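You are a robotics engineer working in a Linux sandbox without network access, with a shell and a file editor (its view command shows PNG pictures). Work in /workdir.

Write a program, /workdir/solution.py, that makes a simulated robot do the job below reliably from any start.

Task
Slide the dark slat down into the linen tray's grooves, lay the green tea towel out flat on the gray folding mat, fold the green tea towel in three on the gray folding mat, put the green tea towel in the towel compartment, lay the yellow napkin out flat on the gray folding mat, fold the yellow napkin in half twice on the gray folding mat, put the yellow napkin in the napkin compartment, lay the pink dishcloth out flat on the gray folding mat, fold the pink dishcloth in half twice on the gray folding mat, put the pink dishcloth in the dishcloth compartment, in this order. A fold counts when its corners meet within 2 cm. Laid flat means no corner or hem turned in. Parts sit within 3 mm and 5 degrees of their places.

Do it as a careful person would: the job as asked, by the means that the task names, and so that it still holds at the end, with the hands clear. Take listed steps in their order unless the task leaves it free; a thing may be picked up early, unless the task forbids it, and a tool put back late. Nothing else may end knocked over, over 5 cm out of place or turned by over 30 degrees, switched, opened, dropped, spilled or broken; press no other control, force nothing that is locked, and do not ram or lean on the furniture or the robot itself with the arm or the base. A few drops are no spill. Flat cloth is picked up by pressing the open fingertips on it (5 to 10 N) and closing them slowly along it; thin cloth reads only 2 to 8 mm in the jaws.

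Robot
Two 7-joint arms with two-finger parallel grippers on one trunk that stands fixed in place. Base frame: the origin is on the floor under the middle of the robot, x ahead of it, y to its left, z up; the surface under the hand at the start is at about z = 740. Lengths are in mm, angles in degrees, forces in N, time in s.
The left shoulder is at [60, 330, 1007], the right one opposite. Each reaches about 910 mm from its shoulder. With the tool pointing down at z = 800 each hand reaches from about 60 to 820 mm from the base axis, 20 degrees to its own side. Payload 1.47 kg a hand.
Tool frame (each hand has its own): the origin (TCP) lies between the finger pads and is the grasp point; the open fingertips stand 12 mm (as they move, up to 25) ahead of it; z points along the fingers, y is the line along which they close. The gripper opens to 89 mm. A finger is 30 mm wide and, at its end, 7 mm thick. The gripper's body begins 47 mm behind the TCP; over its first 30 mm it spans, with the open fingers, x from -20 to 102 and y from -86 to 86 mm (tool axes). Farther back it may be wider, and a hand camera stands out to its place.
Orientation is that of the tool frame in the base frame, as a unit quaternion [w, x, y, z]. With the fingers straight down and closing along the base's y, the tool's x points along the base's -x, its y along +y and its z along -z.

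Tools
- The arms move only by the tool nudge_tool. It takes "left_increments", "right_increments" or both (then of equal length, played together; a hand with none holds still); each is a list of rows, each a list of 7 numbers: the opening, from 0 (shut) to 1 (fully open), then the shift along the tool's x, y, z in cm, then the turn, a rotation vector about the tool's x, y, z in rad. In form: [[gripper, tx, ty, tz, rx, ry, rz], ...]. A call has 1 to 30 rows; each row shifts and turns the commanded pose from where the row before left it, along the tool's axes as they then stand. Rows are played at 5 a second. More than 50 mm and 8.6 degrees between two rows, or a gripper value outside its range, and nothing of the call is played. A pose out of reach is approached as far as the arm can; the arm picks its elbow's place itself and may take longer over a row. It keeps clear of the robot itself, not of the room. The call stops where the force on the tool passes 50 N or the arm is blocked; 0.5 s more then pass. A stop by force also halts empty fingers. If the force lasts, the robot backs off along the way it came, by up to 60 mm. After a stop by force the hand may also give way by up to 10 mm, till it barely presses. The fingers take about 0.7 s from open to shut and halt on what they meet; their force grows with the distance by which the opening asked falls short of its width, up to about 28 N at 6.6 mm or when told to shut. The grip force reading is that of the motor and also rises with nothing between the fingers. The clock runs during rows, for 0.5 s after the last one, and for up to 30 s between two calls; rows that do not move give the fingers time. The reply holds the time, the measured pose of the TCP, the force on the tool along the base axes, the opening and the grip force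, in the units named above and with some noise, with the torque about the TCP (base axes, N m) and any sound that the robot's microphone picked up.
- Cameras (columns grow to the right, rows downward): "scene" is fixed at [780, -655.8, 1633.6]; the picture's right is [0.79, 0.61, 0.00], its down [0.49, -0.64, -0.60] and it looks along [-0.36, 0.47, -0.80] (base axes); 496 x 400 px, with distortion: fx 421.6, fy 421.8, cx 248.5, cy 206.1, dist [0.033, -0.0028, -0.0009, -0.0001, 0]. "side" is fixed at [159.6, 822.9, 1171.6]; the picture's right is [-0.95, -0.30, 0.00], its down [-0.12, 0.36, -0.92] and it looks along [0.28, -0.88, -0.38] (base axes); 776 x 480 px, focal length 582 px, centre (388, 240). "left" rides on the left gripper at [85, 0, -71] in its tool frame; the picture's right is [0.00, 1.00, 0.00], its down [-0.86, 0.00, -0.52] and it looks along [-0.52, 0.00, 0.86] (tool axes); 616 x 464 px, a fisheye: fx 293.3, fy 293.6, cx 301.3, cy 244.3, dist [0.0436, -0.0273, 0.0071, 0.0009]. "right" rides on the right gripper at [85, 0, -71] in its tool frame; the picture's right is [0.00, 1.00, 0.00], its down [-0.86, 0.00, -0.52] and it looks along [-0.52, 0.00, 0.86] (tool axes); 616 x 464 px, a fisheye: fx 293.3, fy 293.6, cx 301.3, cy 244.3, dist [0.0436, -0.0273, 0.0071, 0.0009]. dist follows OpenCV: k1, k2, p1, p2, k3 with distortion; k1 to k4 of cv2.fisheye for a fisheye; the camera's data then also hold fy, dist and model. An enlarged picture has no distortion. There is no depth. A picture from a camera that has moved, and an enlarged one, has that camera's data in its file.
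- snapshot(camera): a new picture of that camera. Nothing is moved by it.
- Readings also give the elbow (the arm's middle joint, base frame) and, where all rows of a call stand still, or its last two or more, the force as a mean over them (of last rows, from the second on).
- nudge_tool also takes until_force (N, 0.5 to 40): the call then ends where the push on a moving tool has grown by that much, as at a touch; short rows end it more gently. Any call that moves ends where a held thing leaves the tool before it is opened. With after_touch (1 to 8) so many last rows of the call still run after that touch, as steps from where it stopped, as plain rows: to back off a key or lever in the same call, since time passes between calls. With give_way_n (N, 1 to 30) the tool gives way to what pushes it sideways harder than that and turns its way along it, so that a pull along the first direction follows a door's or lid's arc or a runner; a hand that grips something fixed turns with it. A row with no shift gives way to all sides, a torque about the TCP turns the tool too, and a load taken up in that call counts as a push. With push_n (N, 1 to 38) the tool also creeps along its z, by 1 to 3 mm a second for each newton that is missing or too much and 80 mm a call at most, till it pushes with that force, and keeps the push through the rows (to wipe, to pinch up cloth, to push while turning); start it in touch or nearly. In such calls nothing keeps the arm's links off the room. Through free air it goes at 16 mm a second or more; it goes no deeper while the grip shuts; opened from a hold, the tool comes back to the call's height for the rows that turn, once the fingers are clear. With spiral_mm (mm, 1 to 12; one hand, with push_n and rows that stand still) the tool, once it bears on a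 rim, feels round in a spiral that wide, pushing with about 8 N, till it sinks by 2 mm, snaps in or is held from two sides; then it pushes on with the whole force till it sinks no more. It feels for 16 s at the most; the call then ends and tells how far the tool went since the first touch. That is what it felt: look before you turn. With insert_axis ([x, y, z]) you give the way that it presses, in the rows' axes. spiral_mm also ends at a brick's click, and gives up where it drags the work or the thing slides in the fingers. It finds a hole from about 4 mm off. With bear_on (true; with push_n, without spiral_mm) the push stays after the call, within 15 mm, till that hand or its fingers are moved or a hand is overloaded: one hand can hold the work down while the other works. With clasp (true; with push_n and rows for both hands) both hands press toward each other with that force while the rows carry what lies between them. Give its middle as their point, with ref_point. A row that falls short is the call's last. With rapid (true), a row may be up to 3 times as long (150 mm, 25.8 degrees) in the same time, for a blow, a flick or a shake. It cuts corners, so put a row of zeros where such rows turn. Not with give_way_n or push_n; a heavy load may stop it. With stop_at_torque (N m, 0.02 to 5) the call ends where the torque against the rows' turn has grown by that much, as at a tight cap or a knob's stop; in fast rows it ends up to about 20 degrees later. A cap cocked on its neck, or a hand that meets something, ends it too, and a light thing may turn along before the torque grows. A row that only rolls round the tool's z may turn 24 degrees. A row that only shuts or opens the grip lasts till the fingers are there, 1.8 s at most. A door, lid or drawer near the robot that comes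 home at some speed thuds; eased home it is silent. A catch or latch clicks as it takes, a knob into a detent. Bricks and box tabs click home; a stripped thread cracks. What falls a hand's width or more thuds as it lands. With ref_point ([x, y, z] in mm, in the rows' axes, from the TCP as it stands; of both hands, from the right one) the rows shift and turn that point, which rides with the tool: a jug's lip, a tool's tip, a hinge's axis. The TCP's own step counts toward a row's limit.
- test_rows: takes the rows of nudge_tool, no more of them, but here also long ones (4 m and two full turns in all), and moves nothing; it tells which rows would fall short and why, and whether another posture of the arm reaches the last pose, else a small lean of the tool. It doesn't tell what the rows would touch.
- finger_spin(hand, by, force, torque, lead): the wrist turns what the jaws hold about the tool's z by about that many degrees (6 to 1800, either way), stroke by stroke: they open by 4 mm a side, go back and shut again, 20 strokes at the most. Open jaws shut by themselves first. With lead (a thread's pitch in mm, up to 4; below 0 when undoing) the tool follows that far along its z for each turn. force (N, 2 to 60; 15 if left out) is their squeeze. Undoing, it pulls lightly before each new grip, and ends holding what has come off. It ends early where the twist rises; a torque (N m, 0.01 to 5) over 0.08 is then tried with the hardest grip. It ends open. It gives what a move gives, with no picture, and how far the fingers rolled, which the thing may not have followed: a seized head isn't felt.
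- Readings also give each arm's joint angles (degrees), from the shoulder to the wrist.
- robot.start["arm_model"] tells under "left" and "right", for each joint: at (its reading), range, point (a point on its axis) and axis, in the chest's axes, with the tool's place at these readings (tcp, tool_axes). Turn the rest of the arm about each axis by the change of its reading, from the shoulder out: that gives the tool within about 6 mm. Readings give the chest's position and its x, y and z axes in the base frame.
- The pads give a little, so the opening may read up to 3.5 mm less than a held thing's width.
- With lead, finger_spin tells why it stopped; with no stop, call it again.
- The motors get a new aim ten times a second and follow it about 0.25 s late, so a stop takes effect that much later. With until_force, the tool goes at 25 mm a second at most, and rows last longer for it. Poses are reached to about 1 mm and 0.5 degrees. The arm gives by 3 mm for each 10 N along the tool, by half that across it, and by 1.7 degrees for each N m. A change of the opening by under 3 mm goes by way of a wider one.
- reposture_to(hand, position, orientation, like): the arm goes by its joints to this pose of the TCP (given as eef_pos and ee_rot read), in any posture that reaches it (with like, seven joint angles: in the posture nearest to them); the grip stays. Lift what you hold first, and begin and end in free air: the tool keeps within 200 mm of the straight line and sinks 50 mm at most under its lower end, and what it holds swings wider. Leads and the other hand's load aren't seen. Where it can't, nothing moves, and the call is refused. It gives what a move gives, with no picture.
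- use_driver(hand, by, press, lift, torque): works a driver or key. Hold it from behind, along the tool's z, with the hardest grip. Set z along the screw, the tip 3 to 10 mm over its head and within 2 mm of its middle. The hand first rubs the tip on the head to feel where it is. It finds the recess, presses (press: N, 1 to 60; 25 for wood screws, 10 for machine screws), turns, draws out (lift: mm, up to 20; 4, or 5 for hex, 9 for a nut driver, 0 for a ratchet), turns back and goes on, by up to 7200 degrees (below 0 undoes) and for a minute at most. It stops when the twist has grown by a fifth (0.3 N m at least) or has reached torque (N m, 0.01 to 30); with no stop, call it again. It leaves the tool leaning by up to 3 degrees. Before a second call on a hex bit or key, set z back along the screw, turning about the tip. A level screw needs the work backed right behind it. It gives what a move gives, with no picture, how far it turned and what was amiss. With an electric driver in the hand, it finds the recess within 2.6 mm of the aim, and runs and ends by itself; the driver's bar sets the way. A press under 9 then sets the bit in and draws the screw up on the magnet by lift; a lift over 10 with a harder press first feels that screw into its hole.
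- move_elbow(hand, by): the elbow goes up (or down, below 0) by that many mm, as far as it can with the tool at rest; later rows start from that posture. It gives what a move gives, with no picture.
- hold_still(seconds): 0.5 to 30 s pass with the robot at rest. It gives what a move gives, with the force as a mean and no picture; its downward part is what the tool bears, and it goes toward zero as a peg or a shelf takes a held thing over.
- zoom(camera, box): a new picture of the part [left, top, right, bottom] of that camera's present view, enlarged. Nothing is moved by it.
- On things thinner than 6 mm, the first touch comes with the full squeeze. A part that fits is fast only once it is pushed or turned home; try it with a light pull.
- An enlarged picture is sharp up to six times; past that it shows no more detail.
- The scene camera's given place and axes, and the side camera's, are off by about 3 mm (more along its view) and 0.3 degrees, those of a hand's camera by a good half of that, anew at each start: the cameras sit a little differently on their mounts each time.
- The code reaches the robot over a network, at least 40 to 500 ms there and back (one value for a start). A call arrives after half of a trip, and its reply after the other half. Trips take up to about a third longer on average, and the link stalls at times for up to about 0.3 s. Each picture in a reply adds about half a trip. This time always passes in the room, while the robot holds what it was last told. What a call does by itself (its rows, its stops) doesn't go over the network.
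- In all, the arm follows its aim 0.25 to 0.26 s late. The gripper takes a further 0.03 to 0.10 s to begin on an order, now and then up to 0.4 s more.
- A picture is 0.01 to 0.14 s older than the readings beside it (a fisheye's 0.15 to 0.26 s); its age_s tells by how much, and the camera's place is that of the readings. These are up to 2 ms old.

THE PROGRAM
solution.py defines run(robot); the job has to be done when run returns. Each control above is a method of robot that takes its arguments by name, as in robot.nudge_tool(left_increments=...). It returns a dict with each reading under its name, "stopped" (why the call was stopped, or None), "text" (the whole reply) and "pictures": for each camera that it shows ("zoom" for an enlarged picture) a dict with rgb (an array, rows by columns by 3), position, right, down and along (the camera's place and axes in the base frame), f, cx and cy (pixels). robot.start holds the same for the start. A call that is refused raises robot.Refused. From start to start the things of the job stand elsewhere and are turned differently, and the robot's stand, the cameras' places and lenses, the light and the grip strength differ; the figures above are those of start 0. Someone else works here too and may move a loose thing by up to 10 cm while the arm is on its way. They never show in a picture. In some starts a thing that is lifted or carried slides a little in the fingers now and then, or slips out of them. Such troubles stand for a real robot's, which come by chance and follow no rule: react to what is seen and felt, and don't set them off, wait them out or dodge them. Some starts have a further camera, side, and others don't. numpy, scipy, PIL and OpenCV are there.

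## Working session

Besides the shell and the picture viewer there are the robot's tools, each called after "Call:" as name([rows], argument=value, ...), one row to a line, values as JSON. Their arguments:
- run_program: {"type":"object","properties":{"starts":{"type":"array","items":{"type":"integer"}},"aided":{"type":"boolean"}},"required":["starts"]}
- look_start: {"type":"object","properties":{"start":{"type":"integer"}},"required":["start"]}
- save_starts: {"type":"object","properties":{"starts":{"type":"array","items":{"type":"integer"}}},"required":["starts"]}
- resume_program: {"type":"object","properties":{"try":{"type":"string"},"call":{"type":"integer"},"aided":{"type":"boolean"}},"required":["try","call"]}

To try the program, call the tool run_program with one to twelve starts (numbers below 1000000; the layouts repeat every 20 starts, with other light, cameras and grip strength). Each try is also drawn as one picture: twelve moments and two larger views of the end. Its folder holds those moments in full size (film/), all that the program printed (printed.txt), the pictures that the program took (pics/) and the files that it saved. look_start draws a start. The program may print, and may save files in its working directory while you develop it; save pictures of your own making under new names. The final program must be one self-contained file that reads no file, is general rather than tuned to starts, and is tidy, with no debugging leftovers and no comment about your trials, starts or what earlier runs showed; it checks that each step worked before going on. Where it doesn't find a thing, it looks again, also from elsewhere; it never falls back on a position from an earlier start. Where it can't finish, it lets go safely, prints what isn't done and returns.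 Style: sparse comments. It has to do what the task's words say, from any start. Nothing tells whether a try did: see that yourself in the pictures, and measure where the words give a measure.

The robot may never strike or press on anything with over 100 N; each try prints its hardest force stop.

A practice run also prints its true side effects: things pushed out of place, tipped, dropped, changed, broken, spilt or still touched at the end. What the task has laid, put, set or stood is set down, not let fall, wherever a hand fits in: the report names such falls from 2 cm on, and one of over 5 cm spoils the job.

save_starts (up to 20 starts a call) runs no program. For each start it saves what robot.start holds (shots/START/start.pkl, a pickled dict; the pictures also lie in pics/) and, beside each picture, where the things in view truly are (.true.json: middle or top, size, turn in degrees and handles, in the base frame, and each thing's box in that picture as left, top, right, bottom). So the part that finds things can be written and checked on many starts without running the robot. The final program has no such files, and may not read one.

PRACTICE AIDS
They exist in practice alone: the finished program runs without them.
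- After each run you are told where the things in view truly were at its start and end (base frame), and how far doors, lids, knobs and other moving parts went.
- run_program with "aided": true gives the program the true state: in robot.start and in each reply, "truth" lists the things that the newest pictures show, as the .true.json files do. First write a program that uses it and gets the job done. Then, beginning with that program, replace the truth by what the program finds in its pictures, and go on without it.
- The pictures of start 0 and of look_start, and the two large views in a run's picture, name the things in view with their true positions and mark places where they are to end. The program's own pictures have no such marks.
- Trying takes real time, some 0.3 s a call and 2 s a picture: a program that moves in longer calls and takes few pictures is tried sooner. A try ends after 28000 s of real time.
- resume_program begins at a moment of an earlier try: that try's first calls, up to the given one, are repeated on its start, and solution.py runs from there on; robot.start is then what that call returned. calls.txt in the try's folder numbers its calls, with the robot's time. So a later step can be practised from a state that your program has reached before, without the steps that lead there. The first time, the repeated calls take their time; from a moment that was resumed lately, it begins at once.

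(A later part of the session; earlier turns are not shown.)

```bash
cd /workdir; cat dev/p4_bench.py dev/p5_slat.py
```

```text
def rectangle(points, foot, size):
    """A level block over a patch of points, with its long side along its y and its x away from the robot."""
    centre, sides, angle = cv2.minAreaRect(points.astype(np.float32))
    return Box.level(centre, foot, wrap(angle + 90 * (sides[0] > sides[1]), 180), size)


class Bench:
    """What the hand cameras have shown of the mat, the tray and the loose things."""
    GROOVE, DIVIDER = 169.0, -15.0  # along the tray from its middle, toward the end with the slat

    def __init__(self, rig):
        self.rig, self.white = rig, {}
        self.mat = self.tray = None
        self.slat_end, self.napkin_inner = 1, True
        self.plans = []

    def view(self, hand):
        picture = self.rig.snapshot(hand)
        if hand not in self.white:
            self.white[hand] = white_of(picture)
        return picture, clear_part(picture, self.rig.aim[hand].w), self.white[hand]

    @staticmethod
    def above(hand, xy, z=1040.0):
        """The pose that puts the hand's camera over a place."""
        return reaching(hand, Pose(xy[0] - 70, xy[1], z, SIDE[hand] * 180, 12, 0, FULL_OPEN))

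    def parked(self, hand, out=0.0):
        return Pose(400, SIDE[hand] * (330 + out) - 40, 980, SIDE[hand] * 180, w=self.rig.aim[hand].w)

    def withdraw(self):
        """Opens the hands and takes them up, apart and to their sides, one at a time."""
        rig = self.rig
        rig.move({h: p.but(w=max(p.w, 40), up=3) for h, p in rig.aim.items()}, rest=1)
        for h in sorted(HANDS, key=lambda h: -rig.aim[h].x):
            p, gap = rig.aim[h], rig.aim[h].xy - rig.aim[OTHER[h]].xy
            p = p.but(z=max(p.z, 850))
            rig.move({h: [p, p.but(xy=p.xy + unit(gap) * np.clip(280 - np.linalg.norm(gap), 0, 70), z=max(p.z, 900))]})
        for h in sorted(HANDS, key=lambda h: SIDE[h] * rig.aim[h].y + rig.aim[h].x / 2):
            rig.move({h: self.parked(h)})

    def overview(self, attempt=0):
        """Looks at the whole bench with both hands, from other places at each attempt."""
        x, y = ((590, 190), (520, 300), (640, 150))[attempt % 3]
        self.rig.travel({h: self.above(h, (x, SIDE[h] * y - 70)) for h in HANDS}, rest=1)
        views = [self.view(h) for h in HANDS]
        for h in HANDS:
            self.rig.tidy_arm(h)
        self.plans = [Plan(view, (550, -50), (620, 1200), 762, 2.0) for view in views]
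        return views

    def survey(self):
        for attempt in range(3):
            views = self.overview(attempt)
            self.tray, self.mat = self.locate("tray", TRAY_SIZE), self.locate("mat", MAT_SIZE)
            if self.tray and self.mat:
                break
        else:
            raise Setback("the tray or the mat is not in sight")
        nearest = lambda at: min(views, key=lambda view: dist(view[0]["position"], at))
        ends = {end: self.tray.at(y=end * self.GROOVE) for end in (1, -1)}
        self.slat_end = max(ends, key=lambda end: self.ribs(nearest(ends[end]), self.tray, end)[1])
        inner, outer = (self.lettering(nearest(box.centre), box) for box in self.compartments()[1:])
        self.napkin_inner = inner > outer
        log("SURVEY", self.tray.xy.round(1), round(self.tray.yaw, 1), self.mat.xy.round(1), round(self.mat.yaw, 1), self.slat_end, round(inner, 1), round(outer, 1))  # DEV

    def locate(self, name, size):
        patches = [patch for plan in self.plans for patch in plan.patches(name, 0.15 * size[0] * size[1])[:1]]
        for points in [np.vstack(patches), *patches] if patches else ():
            box, match = rectangle(points, TABLE_Z, size).fitted(self.plans, name, (8, 8, 0, 0, 0, 2), 3)
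            if match > 0.8:
                return box
        return None

    def recheck_tray(self, view):
        """Follows the tray if the view shows that it was moved."""
        plan = Plan(view, self.tray.centre, (420, 940), 762, 2.0)
        tray, match = self.tray.fitted([plan], "tray", (8, 8, 0, 0, 0, 1))
        log("TRAY", (tray.xy - self.tray.xy).round(1), round(tray.yaw, 1), round(match, 2))  # DEV
        if match > 0.85 and np.abs(tray.corners() - self.tray.corners()).max() > 9:
            self.tray = tray

    def ribs(self, view, tray, end):
        """How far along the tray the groove in its far wall is, by the bright tops of its ribs, and how clearly."""
        wall = TRAY_SIZE[0] / 2 - WALL
        plan = Plan(view, tray.at(wall, end * self.GROOVE), (80, 80), RIM_Z, 0.5)
        along = end * self.GROOVE + np.arange(-28, 28.1, 0.25)
        offset = np.abs(np.arange(-15, 15.1, 0.25))
        tops, sides = np.abs(offset - 8.3) < 1.9, (offset < 4.2) | (offset > 12.4)
        best = 0.0, end * self.GROOVE
        for inset in np.arange(0.5, 6, 0.5):
            strip = [[tray.at(wall - inset - k, y)[:2] for y in along] for k in (-1.5, 0, 1.5)]
            profile = np.log(plan.sample(plan.light, strip).mean(0) + 4)
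            answer = np.convolve(profile, tops / tops.sum() - sides / sides.sum(), "valid")
            best = max(best, (answer.max(), along[60 + answer.argmax()]))
        return best[::-1]

    @staticmethod
    def lettering(view, box):
        """The height of the label in a compartment; the shorter word has the taller letters."""
        plan = Plan(view, box.centre, (240, 240), TRAY_FLOOR)
        cells = [[box.at(x, y)[:2] for y in range(-55, 56)] for x in range(-55, 56)]
        strokes = np.abs(np.diff(np.log(plan.sample(plan.light, cells) + 4), axis=1)).mean(1)
        strokes = np.maximum(strokes - np.median(strokes), 0)
        return strokes[strokes > 0.25 * strokes.max()].sum() / (strokes.max() + 1e-9)

    def compartments(self):
        """The long compartment, then the small ones from the inner to the outer."""
        end = TRAY_SIZE[1] / 2 - WALL / 2
        walls = self.slat_end * np.array([-end, self.DIVIDER, self.GROOVE, end])
        return [Box.level(self.tray.at(y=(a + b) / 2)[:2], TRAY_FLOOR, self.tray.yaw,
                          (TRAY_SIZE[0] - 2 * WALL, abs(b - a) - WALL, RIM_Z - TRAY_FLOOR))
                for a, b in zip(walls, walls[1:])]

    def compartment(self, name):
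        return self.compartments()[0 if name == "green" else 1 if (name == "yellow") == self.napkin_inner else 2]

    def floor(self, xy):
        if self.tray.covers(xy, -WALL):
            return TRAY_FLOOR
        return MAT_Z if self.mat.covers(xy, 10) else TABLE_Z

    def in_wall(self, pose):
        """Whether the fingers at this pose would stand in a wall of the tray."""
        tcp, axes = pose.frame()
        points = tcp + np.array([(x, side * (pose.w / 2 + 8 + 0.45 * back), TIP - back) for x in (-15, 0, 15)
                                 for side in np.linspace(-1, 1, 13) for back in (0, 18, 36)]) @ axes.T
        inside = np.any([box.covers(points[:, :2], -3) for box in self.compartments()], axis=0)
        return bool((self.tray.covers(points[:, :2], 3) & ~inside & (points[:, 2] < RIM_Z + 2)).any())

    def overlap(self, pose):
        """How far the lowered fingers of a hand that is outside the tray reach over its near wall."""
        x, y = self.tray.local(pose.xy)
        if abs(y) > TRAY_SIZE[1] / 2 + 25 or self.tray.covers(pose.xy, -WALL):
            return -1.0
        ridge = np.abs(heading(pose.yaw - self.tray.yaw))
        behind = -40 * np.tan(np.radians(pose.lean)) @ heading(self.tray.yaw)
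        return x + max(behind, 0) + ridge @ [15, pose.w / 2 + 25] + TRAY_SIZE[0] / 2 + 5

    def off_tray(self, poses):
        return {h: p.but(xy=p.xy - heading(self.tray.yaw) * max(self.overlap(p), 0)) for h, p in poses.items()}


def framed(hand, tcp, axes, width):
    """The pose of that tool frame, with the wrist as near to its middle as it can be."""
    return pose_of(tcp, axes, width, -wrist_turn(hand, tcp[:2], 0.0))


def aimed(hand, tips, fingers, closing, width):
    """The pose with the fingers and their closing along those lines, whichever way round turns the wrist less."""
    poses = [framed(hand, tips - TIP * fingers, np.column_stack([np.cross(y, fingers), y, fingers]), width)
             for y in (closing, -closing)]
    return min(poses, key=lambda p: abs(wrist_turn(hand, p.xy, p.yaw)))


def carrying(hand, pose, held, goal):
    """The pose that brings a block, held as it is at this pose, to the goal."""
    tcp, axes = pose.frame()
    turn = goal.axes @ held.axes.T
    return framed(hand, goal.centre + turn @ (tcp - held.centre), turn @ axes, pose.w)


def backed(pose, by, **fields):
    """The pose drawn back along its fingers."""
    return Pose(*(np.array(pose[:3]) - by * pose.frame()[1][:, 2]), *pose[3:]).but(**fields)


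class Slat:
    """Takes the slat from wherever it is and slides it down into the tray's grooves."""
    HALF, TILT = SLAT_SIZE[0] / 2, 4.0
    ENTRY = RIM_Z - TRAY_FLOOR
    CARRY = 50.0  # over the rim, with room for the slat to slide in the fingers

    def __init__(self, bench):
        self.bench, self.rig = bench, bench.rig
        self.hand = self.grip = self.held = None  # who has the slat, and both their poses at one moment
        self.drags = 0

    def seat(self, tray=None, along=None):
        tray = tray or self.bench.tray
        along = self.bench.slat_end * Bench.GROOVE if along is None else along
        return Box(tray.at(y=along, z=TRAY_FLOOR - TABLE_Z + (SLAT_SIZE[2] - TRAY_SIZE[2]) / 2), tray.axes, SLAT_SIZE)

    def pose_for(self, goal):
        return carrying(self.hand, self.grip, self.held, goal)

    def install(self):
        """One hand inserts the slat while the one at the tray's near end watches."""
        worker, missed = "right" if self.bench.slat_end > 0 else "left", None
        for attempt in range(14):
            try:
                if attempt:
                    self.bench.overview(1 + attempt // 4)
                    self.bench.tray = self.bench.locate("tray", TRAY_SIZE) or self.bench.tray
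                slat = self.find()
                self.hand = worker if SIDE[worker] * slat.xy[1] > -200 else OTHER[worker]
                if not self.in_grooves(slat):
                    stuck, missed = missed is not None and dist(missed, slat.centre) < 12, slat.centre
                    if not self.take(slat, stuck):
                        missed = None
                        continue
                    missed = None
                    if VAR.get("drop"):  # DEV
                        hand = self.hand; p = self.rig.aim[hand]; g = self.pose_for(self.seat().moved((-15, -45, 86, 0, 0, 0)))  # DEV
                        g = Pose(*(np.array(p) + VAR.pop("drop") * (np.array(g) - p))); self.rig.move({hand: [g, g.but(w=20), g.but(w=20), g.but(w=20, up=30), g.but(up=30)]}, rest=3); self.check()  # DEV
                    if self.hand != worker or abs(slat.axes[2, 2]) < 0.95:
                        self.let_go()
                        continue
                    self.insert()
                if self.settled():
                    return True
            except Setback as e:
                log("SETBACK slat", e)  # DEV
                self.let_go()
        return False

    def let_go(self):
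        """Opens the hands, after standing the slat on the mat if one of them has it."""
        rig, hand = self.rig, self.hand
        if self.held and rig.aim[hand].w < 1 and rig.width(hand) > 4:
            low = self.pose_for(Box.level(self.bench.mat.xy, MAT_Z - 12, self.bench.mat.yaw, SLAT_SIZE))
            high = max(rig.aim[hand].z, low.z + 105)
            rig.move({hand: [rig.aim[hand].but(z=high), low.but(z=high), low.but(up=55)],
                      OTHER[hand]: self.bench.parked(OTHER[hand])}, rest=1)
            rig.move({hand: low}, step=5, until_force=4)
        self.held = None
        opened = {h: p.but(w=min(rig.width(h) + 25, FULL_OPEN)) for h, p in rig.aim.items()}
        rig.move({h: [p, p, backed(p, 70 * (p.z < 920))] for h, p in opened.items()})

    def find(self):
        """The slat's pose, from a view on each side of it."""
        mat = self.bench.mat
        seen = [p for plan in self.bench.plans for p in plan.patches("slat", 600)
                if 80 < np.linalg.norm(np.ptp(p, axis=0)) < 260
                and mat.local(p.mean(0))[0] > -140 and dist(p.mean(0), mat.xy) < 580]
        for patch in sorted(seen, key=lambda p: abs(np.linalg.norm(np.ptp(p, axis=0)) - 190))[:3]:
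            centre = patch.mean(0)
            along = np.linalg.svd(patch - centre, full_matrices=False)[2][0]
            hand = "left" if centre[1] > 60 else "right"
            plans = []
            for side in (1, -1):
                self.rig.travel({hand: self.bench.above(hand, centre + side * 105 * perp(along) + [30, 0], 930),
                                 OTHER[hand]: self.bench.parked(OTHER[hand], 60)}, rest=1)
                plans.append(Plan(self.bench.view(hand), centre, (360, 360), 765))
            parts = [min(found, key=lambda p: dist(p.mean(0), centre))
                     for found in (plan.patches("slat", 500) for plan in plans) if found]
            if not parts:
                continue
            rough = Box.level(np.mean([p.mean(0) for p in parts], axis=0), 745, bearing(along), SLAT_SIZE)
            tries = [rough.moved((0, 0, -0.2 * abs(roll), roll, 0, 0)).fitted(plans, "slat", (8, 8, 10, 15, 8, 6), 1)
                     for roll in (0, 45, -45, 90)]
            slat, match = max(tries, key=lambda t: t[1])[0].fitted(plans, "slat", (3, 3, 4, 6, 3, 2))
            log("FIND", slat.centre.round(1), round(slat.yaw, 1), slat.axes[2].round(2), round(match, 2))  # DEV
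            if match > 0.65 and TABLE_Z - 5 < slat.centre[2] < RIM_Z + 32:
                return self.at_rest(slat, plans)
        raise Setback("the slat is not in sight")

    def at_rest(self, slat, plans):
        """A slat that nearly stands or nearly lies on the bench does so exactly."""
        floor, height = self.bench.floor(slat.xy), slat.centre[2]
        if abs(slat.axes[2, 2]) > 0.98 and height < floor + 45:
            return Box.level(slat.xy, np.clip(height - SLAT_SIZE[2] / 2, floor + 3, floor + 10), slat.yaw, SLAT_SIZE)
        if height < floor + 10:
            lying = Box.level(slat.xy, floor + (SLAT_SIZE[1] - SLAT_SIZE[2]) / 2, slat.yaw, SLAT_SIZE)
            return lying.moved((0, 0, 0, 90, 0, 0)).fitted(plans, "slat", (3, 0, 3, 0, 2, 0))[0]
        return slat

    def in_grooves(self, slat):
        offset = self.seat().axes.T @ (slat.centre - self.seat().centre)
        return (np.abs(offset) < (8, 8, 20)).all() and abs(slat.axes[:, 1] @ self.seat().axes[:, 1]) > 0.995

    def take(self, slat, stuck):
        """Gets the slat into a hand by its upper edge, or else only drags it into the open; tells which."""
        if abs(slat.axes[2, 2]) > (0.999 if stuck else 0.85):
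            self.take_standing(slat)
            return True
        up = slat.axes[:, 1] * np.sign(slat.axes[2, 1])
        grips = [aimed(self.hand, slat.at(x) - up * 8, -up, slat.axes[:, 2], 68.0) for x in (48, -48)]
        grips = [grip for grip in grips if not self.bench.in_wall(grip)]
        if grips and up[2] > 0.88 and not stuck:
            self.take_lying(slat, min(grips, key=lambda grip: dist(grip.xy, self.bench.mat.xy) - 4 * grip.z))
            return True
        self.drag(slat)
        return False

    def edge_grip(self, hand, slat, depth):
        """The grip on the middle of the upper edge, leaning so that the grooves are in easy reach."""
        up = slat.axes[:, 2] * np.sign(slat.axes[2, 2])
        grip = aimed(hand, slat.centre + up * (SLAT_SIZE[2] / 2 - depth), -up, slat.axes[:, 1], 30.0)
        along = grip.frame()[1][:, 0]
        lean = math.radians(12)
        grip = aimed(hand, np.array(grip[:3]), along * math.sin(lean) - up * math.cos(lean), slat.axes[:, 1], 30.0)
        return grip, Box(slat.centre, np.column_stack([along, np.cross(up, along), up]), SLAT_SIZE)

    def take_standing(self, slat):
        rig, hand = self.rig, self.hand
        for _ in range(3):
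            grip, held = self.edge_grip(hand, slat, 32)
            rig.travel({hand: backed(grip, 85)}, rest=1)
            rig.tidy_arm(hand)
            plan = Plan(self.bench.view(hand), slat.centre, (300, 300), 780)
            again, match = slat.fitted([plan], "slat", (3, 3, 0, 0, 0, 1))
            log("HOVER", (again.xy - slat.xy).round(1), round(match, 2))  # DEV
            if match < 0.45:
                raise Setback("the slat was moved")
            if abs((again.centre - slat.centre) @ slat.axes[:, 1]) < 6:
                break
            slat = again
        rig.go({hand: backed(grip, 42)})
        self.close(hand, grip, SLAT_SIZE[1], 1.5)
        self.grip, self.held = rig.aim[hand], held
        rise = RIM_Z + self.CARRY - slat.corners()[:, 2].min()
        rig.go({hand: [self.grip.but(up=18), self.grip.but(up=rise)]}, step=[9, 35])

    def close(self, hand, grip, width, back):
        """Feels its way to the grip, draws back a little from whatever it meets, and shuts the fingers."""
        rig = self.rig
        if rig.move({hand: grip}, step=5, until_force=5):
            rig.go({hand: backed(rig.measured(hand), back)})
        rig.go({hand: rig.aim[hand].but(w=0)}, rest=1)
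        log("GRIP", rig.width(hand), rig.force(hand))  # DEV
        if not width - 4 < rig.width(hand) < width + 2:
            rig.go({hand: rig.aim[hand].but(w=min(rig.width(hand) + 20, FULL_OPEN))})
            raise Setback("the fingers missed the slat")

    def take_lying(self, slat, grip):
        """Lifts the slat by its two edges and passes it to the other hand."""
        rig, giver, taker = self.rig, self.hand, OTHER[self.hand]
        rig.travel({giver: backed(grip, 100)}, rest=1)
        rig.tidy_arm(giver)
        rig.go({giver: backed(grip, 50)})
        self.close(giver, grip, SLAT_SIZE[2], tip_lead(SLAT_SIZE[2]) - tip_lead(grip.w))
        grip = rig.aim[giver]
        along, _, down = grip.frame()[1].T
        across = np.cross(along, down) * SIDE[taker]
        held = Box(slat.centre, np.column_stack([along, np.cross(across, along), across]), SLAT_SIZE)
        shown = Box.level(self.bench.mat.xy, 830, 0, SLAT_SIZE).moved((0, 0, 0, -45 * SIDE[taker], 0, 0))
        take, shown = self.edge_grip(taker, shown, 30)
        rig.go({giver: [backed(grip, 20), backed(grip, 90)]}, step=[10, 30])
        rig.go({giver: carrying(giver, grip, held, shown), taker: backed(take, 110, w=40)}, step=40)
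        rig.go({taker: backed(take, 40, w=40)})
        self.close(taker, take.but(w=40), SLAT_SIZE[1], 1.5)
        self.hand, self.grip, self.held = taker, rig.aim[taker], shown
        p = rig.aim[giver].but(w=72)
        rig.go({giver: [p, backed(p, 2), backed(p, 110)]})
        rig.travel({giver: self.bench.parked(giver)})

    def drag(self, slat):
        """Draws the slat away from walls with the shut fingertips, so that it lies flat and free."""
        rig, bench, hand = self.rig, self.bench, self.hand
        goal, far = bench.mat.xy, 80.0
        if bench.tray.covers(slat.xy, -WALL):
            goal, far = min((box.xy for box in bench.compartments()), key=lambda xy: dist(xy, slat.xy)), 50.0
        shift = heading(bearing(goal - slat.xy) + (0, 45, -45)[self.drags % 3]) * np.clip(dist(goal, slat.xy), 20, far)
        down, across = np.array([0, 0, -1.0]), np.array([*perp(heading(slat.yaw)), 0])
        spots = [aimed(hand, slat.at(x, 0, z), down, across, 0.0) for z in (0, 12, -12) for x in (0, 55, -55)]
        spot = sorted(spots, key=bench.in_wall)[self.drags // 2 % 3]
        self.drags += 1
        rig.travel({hand: spot.but(up=110)}, rest=1)
        rig.tidy_arm(hand)
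        rig.go({hand: spot.but(z=max(spot.z + 30, RIM_Z + 10))})
        rig.move({hand: spot.but(z=bench.floor(spot.xy) + 3)}, step=5, until_force=4)
        rig.move({hand: rig.aim[hand].but(xy=spot.xy + shift)}, step=6, push_n=7)
        rig.aim[hand] = rig.measured(hand)
        rig.travel({hand: rig.aim[hand].but(up=110)}, rest=1)

    def side_pose(self, hand):
        """Where a hand's camera looks at the slat's face in the grooves."""
        out = SIDE[hand] * self.bench.tray.axes[:2, 1]
        return Pose(*self.seat().at(-12, SIDE[hand] * 160)[:2], 850, self.bench.tray.yaw + SIDE[hand] * 90,
                    *(-50 * out), FULL_OPEN)

    def from_side(self, hand, lift):
        """The slat's offset along itself, its height over its seat and its tilt, against the tray in one picture."""
        plan = Plan(self.bench.view(hand), self.seat().centre, (360, 640), 790 + lift / 4)
        seat = self.seat(self.bench.tray.fitted([plan], "tray", (3, 3, 3, 0, 0, 1))[0])
        slat, match = seat.moved((0, 0, lift, 0, 0, 0)).fitted([plan], "slat", (5, 0, 7, 0, 4, 0), 3)
        shift, _, height = seat.axes.T @ (slat.centre - seat.centre)
        log("SIDE %.1f %.1f tilt %.1f match %.2f" % (shift, height - lift, -math.degrees(math.asin(slat.axes[2, 0])), match), (seat.centre - self.seat().centre).round(1))  # DEV
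        return shift, height, -math.degrees(math.asin(slat.axes[2, 0])), match

    def groove(self):
        """The slat's seat as the camera of the hand that holds it shows it."""
        rig, bench, hand, other = self.rig, self.bench, self.hand, OTHER[self.hand]
        for _ in range(3):
            beside = self.seat().moved((-15, SIDE[hand] * 45, self.ENTRY + self.CARRY, 0, 0, 0))
            rig.go({hand: self.pose_for(beside), other: backed(self.side_pose(other), 60).but(up=30)}, step=40, rest=1)
            self.check()
            view = bench.view(hand)
            plan = Plan(view, beside.centre, (460, 800), 775, 1.5)
            tray, match = bench.tray.fitted([plan], "tray", (8, 8, 0, 0, 0, 1))
            log("FRONT", (tray.xy - bench.tray.xy).round(1), round(tray.yaw, 2), round(match, 2))  # DEV
            if match < 0.85:
                raise Setback("the tray is not where it was")
            if np.abs(tray.corners() - bench.tray.corners()).max() < 14:
                break
            bench.tray = tray
        along, clearness = bench.ribs(view, tray, bench.slat_end)
        there = Box(beside.centre + rig.measured(hand).frame()[0] - rig.aim[hand].frame()[0], beside.axes, SLAT_SIZE)
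        plan = Plan(view, beside.centre, (260, 80), beside.centre[2] + 12, 0.5)
        shown, match = there.fitted([plan], "slat", (3, 2, 3, 0, 0, 0))
        aside = (shown.centre - there.centre) @ there.axes[:, 1] if match > 0.5 else 0.0
        log("RIBS %.1f %.2f aside %.1f %.2f" % (along, clearness, aside, match), "y", round(tray.at(y=along - aside)[1], 1))  # DEV
        return self.seat(tray, along - aside) if clearness > 0.2 else self.seat()

    def line_up(self, seat):
        """Brings the slat over the grooves in two steps, and sees at each how it sits in the fingers."""
        rig, hand, other = self.rig, self.hand, OTHER[self.hand]
        for over in (self.CARRY, 15):
            rig.go({hand: self.pose_for(seat.moved((0, 0, self.ENTRY + over, 0, 0, 0))),
                    other: self.side_pose(other).but(up=over - 15)}, step=30, rest=2)
            shift, height, tilt, match = self.from_side(other, self.ENTRY + over)
            if match < 0.55:
                raise Setback("the slat is not where the fingers should have it")
            error = np.subtract(rig.measured(hand)[:3], rig.aim[hand][:3])
            self.grip = rig.aim[hand] = rig.aim[hand].but(xy=rig.aim[hand].xy + error[:2], up=error[2])
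            self.held = seat.moved((shift, error @ seat.axes[:, 1], height, 0, tilt, 0))
            if (self.grip[:3] - self.held.centre) @ self.held.axes[:, 2] > 15 \
                    or not -3 < self.pose_for(seat).lean @ seat.axes[:2, 0] < 26:
                raise Setback("the slat has slid in the fingers")

    def insert(self):
        """Dips the far end into its groove, moves it to the wall, levels the slat and pushes it down."""
        rig, hand = self.rig, self.hand
        for aside in (0.0, 0.0, 1.5, -1.5, 3.0, -3.0):
            seat = self.groove()
            self.line_up(seat)

            def at(shift, depth, tilt=0.0):
                slat = seat.moved((0, 0, 0, 0, tilt, 0))
                corner = seat.at(self.HALF + shift, aside, self.ENTRY - depth - SLAT_SIZE[2] / 2)
                return self.pose_for(slat._replace(centre=slat.centre + corner - slat.at(self.HALF, 0, -SLAT_SIZE[2] / 2)))

            rig.reach(hand, at(-2.3, -5, self.TILT), 8)
            if not self.feel(at(-2.3, 6.5, self.TILT), 2.0, 3.0):
                self.feel(at(4.5, 6.5, self.TILT), 1.0, 2.0)
                shift = np.subtract(rig.measured(hand)[:3], at(0, 6.5, self.TILT)[:3]) @ seat.axes[:, 0] - 0.6
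                log("WALL %.1f" % shift)  # DEV
                rig.go({hand: at(shift, 6.5, 2.6)})
                if not self.feel([at(shift, 6.5), at(shift, 12)], 1.5, 4.0, turn=0.5) \
                        and self.push_home(at(shift, self.ENTRY)):
                    return self.release()
            log("BLOCKED", np.round(rig.measured(hand)[:3], 1), rig.force(hand), rig.last[hand + "_moment"])  # DEV
            rig.go({hand: [rig.aim[hand].but(z=self.grip.z), rig.aim[hand].but(z=self.grip.z + 35)]}, step=[10, 35])
        raise Setback("the slat does not enter the grooves")

    def feel(self, path, step, force, turn=8.0):
        """A slow move with the slat; tells whether it met something."""
        why = self.rig.move({self.hand: path}, step=step, turn=turn, until_force=force)
        self.check()
        return bool(why)

    def check(self):
        if self.rig.width(self.hand) < 3:
            raise Setback("the slat slipped out")

    def push_home(self, home):
        for force in (7, 11):
            self.feel(home.but(up=-3), 4.0, force)
            log("HOME %.1f" % (self.rig.measured(self.hand).z - home.z), self.rig.force(self.hand))  # DEV
            if self.rig.measured(self.hand).z < home.z + 5:
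                return True
        return self.rig.measured(self.hand).z < home.z + 12

    def release(self):
        p, self.held = self.rig.aim[self.hand].but(w=28), None
        self.rig.go({self.hand: [p, p.but(up=2), p.but(up=70)]})

    def settled(self):
        """Presses on the slat's top to feel that it is down, and checks from the side that it is level."""
        rig, hand, other = self.rig, self.hand, OTHER[self.hand]
        top = Pose(*self.seat().xy, TRAY_FLOOR + SLAT_SIZE[2], self.bench.tray.yaw + SIDE[hand] * 180, 8, 0, 0)
        for force in (6, 14):
            rig.travel({hand: top.but(up=45), other: self.side_pose(other)}, rest=1)
            rig.go({hand: top.but(up=20)})
            rig.move({hand: top.but(up=-4)}, step=4, until_force=force)
            proud = rig.measured(hand).z - sag(top) - top.z
            rig.go({hand: top.but(up=75)}, rest=1)
            shift, height, tilt, match = self.from_side(other, 0.0)
            log("PROUD %.1f" % proud)  # DEV
            down = match > 0.6 and abs(shift) < 6 and abs(tilt) < 2 and (proud < 2.2 or height < 2)
            if down:
                break
        rig.travel({hand: top.but(up=160), other: backed(self.side_pose(other), 150)})
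        return down
```

```bash
cd /workdir; cat dev/p2_see.py; cat dev/x1.py; cat dev/t.py; cat dev/st.sh
```

```text
def project(picture, points):
    """Pixels of a hand camera's fisheye picture at which these points show."""
    d = np.asarray(points, float) - picture["position"]
    x, y, z = d @ picture["right"], d @ picture["down"], d @ picture["along"]
    r = np.hypot(x, y) + 1e-9
    t = np.arctan2(r, z)
    scale = t * (1 + sum(k * np.minimum(t, 1.3) ** (2 * i + 2) for i, k in enumerate(picture["dist"]))) / r
    return np.stack([picture["f"] * x * scale + picture["cx"], picture["fy"] * y * scale + picture["cy"]], -1)


def clear_part(picture, width):
    """The pixels of a hand camera that neither the gripper nor the lens's rim hides."""
    rows, cols = picture["rgb"].shape[:2]
    v, u = np.mgrid[:rows, :cols]
    u, v = np.abs(u - picture["cx"]), v - picture["cy"]
    gap = 1.25 * width
    finger = (v > 22 + 0.2 * width) & (u > gap - 12 - 0.3 * np.clip(v - 40, 0, 60)) & (u < gap + 45 + 0.9 * (v - 22))
    return (~finger & (v < 150) & (np.hypot(u, v) < 318)).astype(np.uint8)


class Plan:
    """A picture laid out on a level plane, rows along x and columns along y."""

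    def __init__(self, view, centre, size, z, res=1.0):
        picture, clear, white = view
        self.origin, self.res, self.z = np.subtract(centre[:2], np.divide(size, 2)), res, z
        self.eye = np.array(picture["position"], float)
        rows, cols = (math.ceil(side / res / 4) for side in size)
        coarse = np.moveaxis(np.mgrid[:rows, :cols], 0, -1) * 4 + 1.5
        points = np.dstack([self.place(coarse), np.full((rows, cols), z)])
        uv = cv2.resize(project(picture, points).astype(np.float32), (cols * 4, rows * 4))
        self.rgb = cv2.remap(picture["rgb"], uv, None, cv2.INTER_CUBIC).astype(np.float32) / white
        self.seen = cv2.remap(clear, uv, None, cv2.INTER_NEAREST) > 0
        level = np.log(cv2.GaussianBlur(self.rgb, (0, 0), 0.8) + 4)
        self.red, self.blue = level[..., 0] - level[..., 1], level[..., 2] - level[..., 1]
        self.light = np.exp(level[..., 1]) - 4

    def place(self, cells):
        return self.origin + np.asarray(cells, float) * self.res

    def cell(self, points):
        return (np.asarray(points, float) - self.origin) / self.res

    def sample(self, layer, points):
        cells = np.moveaxis(self.cell(points), -1, 0)
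        return ndimage.map_coordinates(np.asarray(layer, np.float32), cells, order=1)

    def grid(self):
        return self.place(np.moveaxis(np.mgrid[:self.seen.shape[0], :self.seen.shape[1]], 0, -1))

    def colour(self, name):
        """Pixels surely of that colour, and pixels that may be."""
        r, b = self.red, self.blue
        if name == "green":
            sure, maybe = (r < -0.15) & (b < -0.15), r + 0.45 * b < -0.085
            maybe &= r < 0.035
        elif name == "yellow":
            sure, maybe = (b < -0.75) & (r < -0.36 * b), (b < -0.38) & (r < -0.42 * b)
        else:
            sure, maybe = (r > 0.25) & (b > -0.15), (r + 0.5 * b > 0.09) & (b > -0.2)
        return sure & self.seen & (self.light > 12), maybe & self.seen

    def likeness(self, name):
        """From -1 to 1, how much each cell looks like that thing; 0 where it may be hidden."""
        r, b = self.red, self.blue
        dark_wood = np.minimum(r + 0.55 * b - 0.105, -0.08 - b) / 0.04
        cloth = np.any([self.colour(c)[0] for c in CLOTHS], axis=0)
        if name == "slat":
            level, hidden = dark_wood, (self.light < 22) & (np.hypot(r, b) < 0.2)
        elif name == "tray":
            level, hidden = np.minimum(r - 0.17, -0.33 - b) / 0.08, cloth | (dark_wood > 0.6)
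        else:
            level, hidden = np.minimum(b + 0.055, 0.1 - np.abs(r)) / 0.04, cloth
        return np.clip(level, -1, 1) * (self.seen & ~hidden)

    def patches(self, name, least):
        """The places of the cells of each patch of at least that area that looks like the thing."""
        mask = cv2.GaussianBlur(self.likeness(name).astype(np.float32), (0, 0), 1.2 / self.res) > 0.15
        labels, count = ndimage.label(mask)
        sizes = np.bincount(labels.ravel())[1:] * self.res ** 2
        return [self.place(np.argwhere(labels == i + 1)) for i in np.argsort(-sizes) if sizes[i] >= least]

    def shadow(self, points):
        """Where points in space show on the plane."""
        d = np.asarray(points, float) - self.eye
        return self.eye[:2] + d[..., :2] * (self.z - self.eye[2]) / np.minimum(d[..., 2:], -5.0)

    def cloth_mask(self, name):
        sure, maybe = self.colour(name)
        disc = lambda mm: cv2.getStructuringElement(cv2.MORPH_ELLIPSE, (int(mm / self.res) | 1,) * 2)
        sure = cv2.morphologyEx(sure.astype(np.uint8), cv2.MORPH_OPEN, disc(3))
        mask = ((maybe & (cv2.dilate(sure, disc(33)) > 0)) | (sure > 0)).astype(np.uint8)
        mask = cv2.morphologyEx(cv2.morphologyEx(mask, cv2.MORPH_CLOSE, disc(5)), cv2.MORPH_OPEN, disc(3))
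        labels, count = ndimage.label(mask)
        if not count:
            return mask > 0
        weight = ndimage.sum(sure, labels, range(1, count + 1))
        return ndimage.binary_fill_holes(labels == 1 + np.argmax(weight)) & (weight.max() * self.res ** 2 > 300)


class Tip(NamedTuple):
    """A point of a cloth's outline, with the directions and straight lengths of its two edges."""
    at: np.ndarray
    angle: float
    inward: np.ndarray
    edges: tuple
    runs: tuple
    index: int

    @property
    def squareness(self):
        """From 0 to 1, how much it looks like a free corner of the cloth."""
        return math.exp(-((self.angle - 90) / 22) ** 2) * min(1, min(self.runs) / 50)


class Shape:
    """A cloth's outline as seen from above, a point every millimetre."""

    def __init__(self, plan, mask):
        self.plan, self.mask = plan, mask
        self.area = mask.sum() * plan.res ** 2
        self.centre = plan.place(ndimage.center_of_mass(mask))
        self.whole = bool(plan.seen[ndimage.binary_dilation(mask, iterations=3)].all()
                          and not (mask[[0, -1]].any() or mask[:, [0, -1]].any()))
        line = max(cv2.findContours(mask.astype(np.uint8), cv2.RETR_EXTERNAL, cv2.CHAIN_APPROX_NONE)[0], key=len)
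        line = ndimage.gaussian_filter1d(plan.place(line[:, 0, ::-1]), 1.5, axis=0, mode="wrap")
        if cv2.contourArea(line.astype(np.float32), True) < 0:
            line = line[::-1]
        line = np.vstack([line, line[:1]])
        along = np.r_[0, np.cumsum(np.linalg.norm(np.diff(line, axis=0), axis=1))]
        self.line = np.stack([np.interp(np.arange(int(along[-1])), along, line[:, i]) for i in (0, 1)], 1)
        self.tips, self.quad = self.find_tips(), Quad(self.line)
        other = ((plan.red > 0.16) | (plan.red < -0.1)) & plan.seen & ~ndimage.binary_dilation(mask, iterations=4)
        self.room = ndimage.distance_transform_edt(~ndimage.binary_opening(other, iterations=2)) * plan.res
        level = cv2.GaussianBlur(np.log(plan.light + 4), (0, 0), 1.0)
        self.slope = np.gradient(level) * ndimage.binary_erosion(mask, iterations=5)

    def weave(self, a, b, inward):
        """Up to 1, how well the pattern follows the line from a to b, on its inner side and in its worse half."""
        points = np.linspace(a, b, 120)[:, None] + np.arange(10, 50, 2)[:, None] * inward
        slope = self.plan.sample(self.slope[0], points) + 1j * self.plan.sample(self.slope[1], points)
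        turned = (np.abs(slope) * np.exp(4j * (np.angle(slope) - math.radians(bearing(b - a))))).reshape(2, -1)
        return float((turned.real.sum(1) / (np.abs(turned).sum(1) + 1e-9)).min())

    def seams(self, depth):
        """The area of thin dark lines, such as hems and kinks cast, that lie that deep inside the outline."""
        level = np.log(cv2.GaussianBlur(self.plan.rgb[..., 0], (0, 0), 0.6) + 4)
        dark = cv2.morphologyEx(level, cv2.MORPH_BLACKHAT, cv2.getStructuringElement(cv2.MORPH_ELLIPSE, (7, 7))) > 0.1
        return (dark & (ndimage.distance_transform_edt(self.mask) * self.plan.res > depth)).sum() * self.plan.res ** 2

    def edge(self, way, aside):
        """The outermost reach of the middle of the side that faces that way, its direction and the length behind it."""
        c = self.quad.facing(way)
        out, middle = -perp(unit(c[1] - c[0])), (c[0] + c[1]) / 2
        near = self.line[np.abs((self.line - middle) @ perp(out)) < aside]
        return middle + out * ((near - middle) @ out).max(), out, (dist(c[0], c[3]) + dist(c[1], c[2])) / 2

    def span(self, first, last):
        way = 1 if last >= first else -1
        return self.line[np.arange(first, last + way, way) % len(self.line)]

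    def run(self, index, way):
        """How far the outline goes on nearly straight."""
        for length in range(20, len(self.line) // 2, 5):
            part = self.span(index + 3 * way, index + length * way)
            if np.abs((part - part[0]) @ perp(unit(part[-1] - part[0]))).max() > 2.5 + 0.035 * length:
                break
        return length - 5

    def find_tips(self):
        ahead, back = np.roll(self.line, -16, 0) - self.line, np.roll(self.line, 16, 0) - self.line
        cross = ahead[:, 0] * back[:, 1] - ahead[:, 1] * back[:, 0]
        angle = np.degrees(np.arctan2(cross, (ahead * back).sum(1))) % 360
        tips = []
        for i in np.flatnonzero((angle == ndimage.minimum_filter1d(angle, 31, mode="wrap")) & (angle < 150)):
            runs = self.run(i, 1), self.run(i, -1)
            lines = []
            for way, length in zip((1, -1), runs):
                part = self.span(i + 4 * way, i + min(length, 45) * way)
                axis = np.linalg.svd(part - part.mean(0))[2][0]
                lines.append((part.mean(0), axis * np.sign(axis @ (part[-1] - part[0]))))
            (p, a), (q, b) = lines
            at = p + a * ((q - p) @ perp(b)) / (a @ perp(b) + 1e-9)
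            at = self.line[i] + unit(at - self.line[i]) * min(dist(at, self.line[i]), 4.0)
            opening = (bearing(b) - bearing(a)) % 360
            tips.append(Tip(at, opening, heading(bearing(a) + opening / 2), (a, b), runs, int(i)))
        return tips


def white_of(picture):
    """The camera's colour cast, from the mat: the bluest of the large gray areas in view."""
    rgb = cv2.blur(picture["rgb"], (5, 5))[:280:3, 100:-100:3].reshape(-1, 3).astype(float) + 4
    tint = np.log(rgb[:, [0, 2]] / rgb[:, [1]])
    tint = tint[(np.linalg.norm(tint, axis=1) < 0.28) & (rgb[:, 1] > 40) & (rgb[:, 1] < 135)]
    if len(tint) < 200:
        return np.ones(3, np.float32)
    centre = np.median(tint[np.argsort(tint[:, 0] - 2 * tint[:, 1])[:max(200, len(tint) // 4)]], axis=0)
    for _ in range(3):
        centre = np.median(tint[np.linalg.norm(tint - centre, axis=1) < 0.04], axis=0)
    return np.exp([centre[0], 0.0, centre[1]]).astype(np.float32)


class Quad:
    """The four straight sides that fit an outline best, corners counter-clockwise."""

    def __init__(self, line):
        self.corners = cv2.boxPoints(cv2.minAreaRect(line.astype(np.float32))).astype(float)
        if cv2.contourArea(self.corners.astype(np.float32), True) < 0:
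            self.corners = self.corners[::-1]
        for band in (30, 14, 8):
            sides = []
            for a, b in zip(self.corners, np.roll(self.corners, -1, 0)):
                along, across = (line - a) @ unit(b - a) / dist(a, b), (line - a) @ perp(unit(b - a))
                part = line[(along > 0.08) & (along < 0.92) & (np.abs(across) < band)]
                part = part if len(part) > 20 else np.array([a, b])
                sides.append((part.mean(0), np.linalg.svd(part - part.mean(0), full_matrices=False)[2][0]))
            self.corners = np.array([p + a * ((q - p) @ perp(b)) / (a @ perp(b) + 1e-9)
                                     for (p, a), (q, b) in zip(np.roll(np.array(sides), 1, 0), sides)])
        self.centre = self.corners.mean(0)
        self.sides = np.roll(self.corners, -1, 0) - self.corners
        self.lengths = np.linalg.norm(self.sides, axis=1)
        rim = np.linspace(self.corners, self.corners + self.sides, 40, axis=1)
        self.gaps = np.linalg.norm(rim[:, :, None] - line[::2], axis=3).min(2)  # from along each side to the outline
        self.ears = self.gaps[:, 0].copy()  # how much each corner lacks, going by its gap or its blunt tip
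        for k in range(4):
            inward = unit(unit(self.sides[k]) - unit(self.sides[k - 1]))
            depth = line @ inward
            self.ears[k] = max(self.ears[k], np.ptp(line[depth < depth.min() + 4] @ perp(inward)) / 2 - 0.5)
        self.misfit = float(self.gaps.max())

    def facing(self, way):
        """Corners (front right, front left, back left, back right) seen along that bearing."""
        first = int(np.argmax(self.sides @ heading(way + 90) / self.lengths))
        return np.roll(self.corners, -first, 0)


CORNERS = np.array(list(itertools.product((-0.5, 0.5), repeat=3)))
EDGES = np.array([(i, i | bit) for i in range(8) for bit in (1, 2, 4) if not i & bit])


class Box(NamedTuple):
    """A block in space; the columns of `axes` are its own x, y and z."""
    centre: np.ndarray
    axes: np.ndarray
    size: tuple

    @classmethod
    def level(cls, xy, foot, yaw, size):
        return cls(np.array([*xy, foot + size[2] / 2]), Rotation.from_euler("z", yaw, degrees=True).as_matrix(), size)

    @property
    def xy(self):
        return self.centre[:2]

    @property
    def yaw(self):
        return bearing(self.axes[:, 0])

    def at(self, x=0.0, y=0.0, z=0.0):
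        return self.centre + self.axes @ [x, y, z]

    def local(self, xy):
        return (np.asarray(xy, float) - self.xy) @ self.axes[:2, :2]

    def covers(self, xy, margin=0.0):
        return (np.abs(self.local(xy)) < np.array(self.size[:2]) / 2 + margin).all(-1)

    def room(self, xy, way):
        """How far it is from a place on the block to its edge, going that way."""
        local, way = self.local(xy), way @ self.axes[:2, :2]
        k = int(np.argmax(np.abs(way)))
        return self.size[k] / 2 - local[k] * np.sign(way[k])

    def corners(self):
        return self.centre + (CORNERS * self.size) @ self.axes.T

    def moved(self, step):
        """Shifted (mm) and turned (degrees) along and about its own axes."""
        turn = cv2.Rodrigues(np.radians(np.asarray(step[3:], float)))[0]
        return Box(self.at(*step[:3]), self.axes @ turn, self.size)

    def summed(self, plan, sums):
        """The sum of a layer over the block's silhouette, from the layer's running sums along its rows."""
        a, b = plan.cell(plan.shadow(self.corners()))[EDGES.T]
        first, last = min(a[:, 0].min(), b[:, 0].min()), max(a[:, 0].max(), b[:, 0].max())
        rows = first + (last - first) * np.linspace(0.004, 0.996, 125)
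        t = (rows[:, None] - a[:, 0]) / (b[:, 0] - a[:, 0] + 1e-9)
        cols, on = a[:, 1] + t * (b[:, 1] - a[:, 1]) + 0.5, (t >= 0) & (t <= 1)
        ends = np.r_[np.where(on, cols, 1e6).min(1), np.where(on, cols, -1e6).max(1)]
        value = ndimage.map_coordinates(sums, [np.r_[rows, rows] + 1, ends], order=1, mode="nearest")
        return (value[125:] - value[:125]).mean() * (last - first) * plan.res ** 2

    def fitted(self, plans, name, spread, rounds=2):
        """The nearby pose whose silhouettes match best, and how well, from 0 to 1; `spread` frees the six moves."""
        running = lambda layer: np.cumsum(np.pad(layer, 1), axis=1, dtype=np.float32)
        layers = [p.likeness(name) for p in plans]
        sums, free, box = [running(layer) for layer in layers], np.diag(spread)[np.flatnonzero(spread)], self
        score = lambda b, tables=sums: sum(b.summed(p, t) for p, t in zip(plans, tables))
        for k in range(rounds):
            simplex = np.vstack([np.zeros(len(free)), np.eye(len(free))]) * (-0.4) ** k
            best = optimize.minimize(lambda x: -score(box.moved(x @ free)), simplex[0], method="Nelder-Mead",
                                     bounds=[(-6, 6)] * len(free),
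                                     options=dict(initial_simplex=simplex, xatol=0.01, fatol=0.5, maxfev=400))
            box = box.moved(best.x @ free)
        wider = box._replace(size=tuple(s + 10 for s in box.size))
        alike, seen = [running(layer > 0) for layer in layers], [running(layer != 0) for layer in layers]
        inside = score(box, alike)
        return box, inside / max(score(wider, alike) + score(box, seen) - inside, 0.3 * box.size[0] * box.size[1])


def run(robot):
    global DEV_LIMIT
    DEV_LIMIT = 400
    k = layout_of(robot)
    name, plan = {5: ("green", "unfold"), 6: ("green", ""), 7: ("green", "unfold"), 8: ("green", ""),
                  9: ("yellow", ""), 10: ("pink", ""), 11: ("yellow", ""), 12: ("pink", ""),
                  13: ("yellow", "E2"), 14: ("pink", "E2"), 15: ("yellow", "E1"), 16: ("pink", "E1")}.get(k, ("yellow", ""))
    print(k, name, plan)
    rig = Rig(robot)
    bench = Bench(rig)
    bench.survey()
    stow = Cloth.stow
    once = []

    def hooked(self, shape):
        if plan == "unfold" and not once:
            once.append(1)
            return self.unfold(shape)
        for side, way in {"E2": [(180, 0), (0, 180)], "E1": [(-90, -90), (-90, -90)]}.get(plan, []):
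            VAR.update(side=side, way=way)
            try:
                stow(self, shape)
            finally:
                VAR.clear()
            shape = self.look()
            log("MATSTOW", self.has_reached(shape, 2)); self.close_up(shape)
        stow(self, shape)
    Cloth.stow = hooked
    cloth = Cloth(bench, name)
    while cloth.put_away():
        print(round(rig.last["time_s"]), "stowed")
        if rig.last["time_s"] > DEV_LIMIT - 150:
            break
        cloth.misses = [0] * 4
        cloth.flatten(cloth.look(), len(cloth.stages))
    bench.withdraw()
import sys,os,glob,traceback; sys.path.insert(0,'/workdir/dev'); os.makedirs('/tmp/mk',exist_ok=True); os.chdir('/tmp/mk')
from mock import *
src=''.join(open(f).read() for f in sorted(glob.glob('/workdir/dev/p[0-9]_*.py')))
Mock.zoom=lambda s,camera,box:{'pictures':{'zoom':{'rgb':np.full((4,4,3),9,np.uint8)}}}
a,b=int(sys.argv[1]),int(sys.argv[2])
for idx in range(a,b):
    rng=np.random.default_rng(idx)
    name='GYK'[idx%3]; n={'G':'green','Y':'yellow','K':'pink'}[name]
    heap={'G':rect((374,-418),110,170,10),'Y':rect((387,293),120,170,30),'K':rect((540,346),80,170,0)}[name]
    def blob():
        k=rng.integers(3,8); t=np.sort(rng.uniform(0,6.28,k)); r=rng.uniform(70,190,k)
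        return np.c_[400+rng.normal(0,25)+0.75*r*np.cos(t),-70+rng.normal(0,40)+r*np.sin(t)]
    cone=[[[390,-250],[310,0],[480,120],[500,-40]] if idx%2 else rect((400,-70),240,200,25*idx)]
    if idx>=6: cone+=[blob() for _ in range(3)]
    c=np.array([400,-70])+(rng.normal(0,8,2) if idx>=6 else 0); y=rng.normal(0,4)
    L={'Y':260,'K':256}.get(name)
    seq=[heap]+cone+([rect(c,250,416,y),rect(c,270,416,y),rect((400,-70),270,416,2),rect((400,60),270,140),rect((652,-314),140,270)] if name=='G' else [rect(c,L,235,y),rect(c,L,L,y),rect((400,-70),L,L,3),rect((398,-10),130,L,y),rect((398,-75),130,130,y),rect((398,-75),130,130,y),rect((652,-53 if name=='Y' else 131),130,130)])
    g={}; exec(src.replace('{"green": jobs[1:], "yellow": jobs[2:], "pink": jobs[:1:-1]}[VAR["cloth"]]','jobs[1:]'),g); m=Mock(idx%20,[[(n,p)] for p in seq]); m.t=31
    def survey(self): self.tray=g['Box'].level((652,-130),740,0,g['TRAY_SIZE']); self.mat=g['Box'].level((401,-70),740,0,g['MAT_SIZE'])
    g['Bench'].survey=survey; g['Bench'].recheck_tray=lambda s,v:None; g['Slat'].install=lambda s:True
    g["DEV_LIMIT"]=900; g["Cloth"].keep_stowed=lambda s:True; g['CLOTHS']={n:g['CLOTHS'][n]}
    oplan=g['Rig'].plan
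    def plan(self,*a):
        c=oplan(self,*a)
        for h,ps in c.items():
            j=max(abs(g['wrist_turn'](h,p.xy,p.yaw)) for p in ps[1:]); st=max(g['stretch_of'](h,p) for p in ps[1:])
            if j>160 or st>645: print('  LIMIT',idx,h,round(j),round(st),np.round(ps[-1]),[f.name for f in traceback.extract_stack()[-6:-2]])
        return c
    g['Rig'].plan=plan
    try: g['run'](m)
    except Exception: traceback.print_exc(limit=-3)
    print('==',idx,n,round(m.t),m.k,len(seq),g['SAVED'])
cd /workdir; for d in runs/$1_start*; do echo -n "${d##*start}: "; grep -h -E '^(STATE|SETBACK)' $d/log.txt | awk '$1=="SETBACK"{printf "! "; next} {if($2!=c){printf "[%s] ",substr($2,1,1); c=$2}; if($3=="None")printf "."; else printf " %s@%s ", $3, $4; t=$4} END{print " end", t}'; done
```

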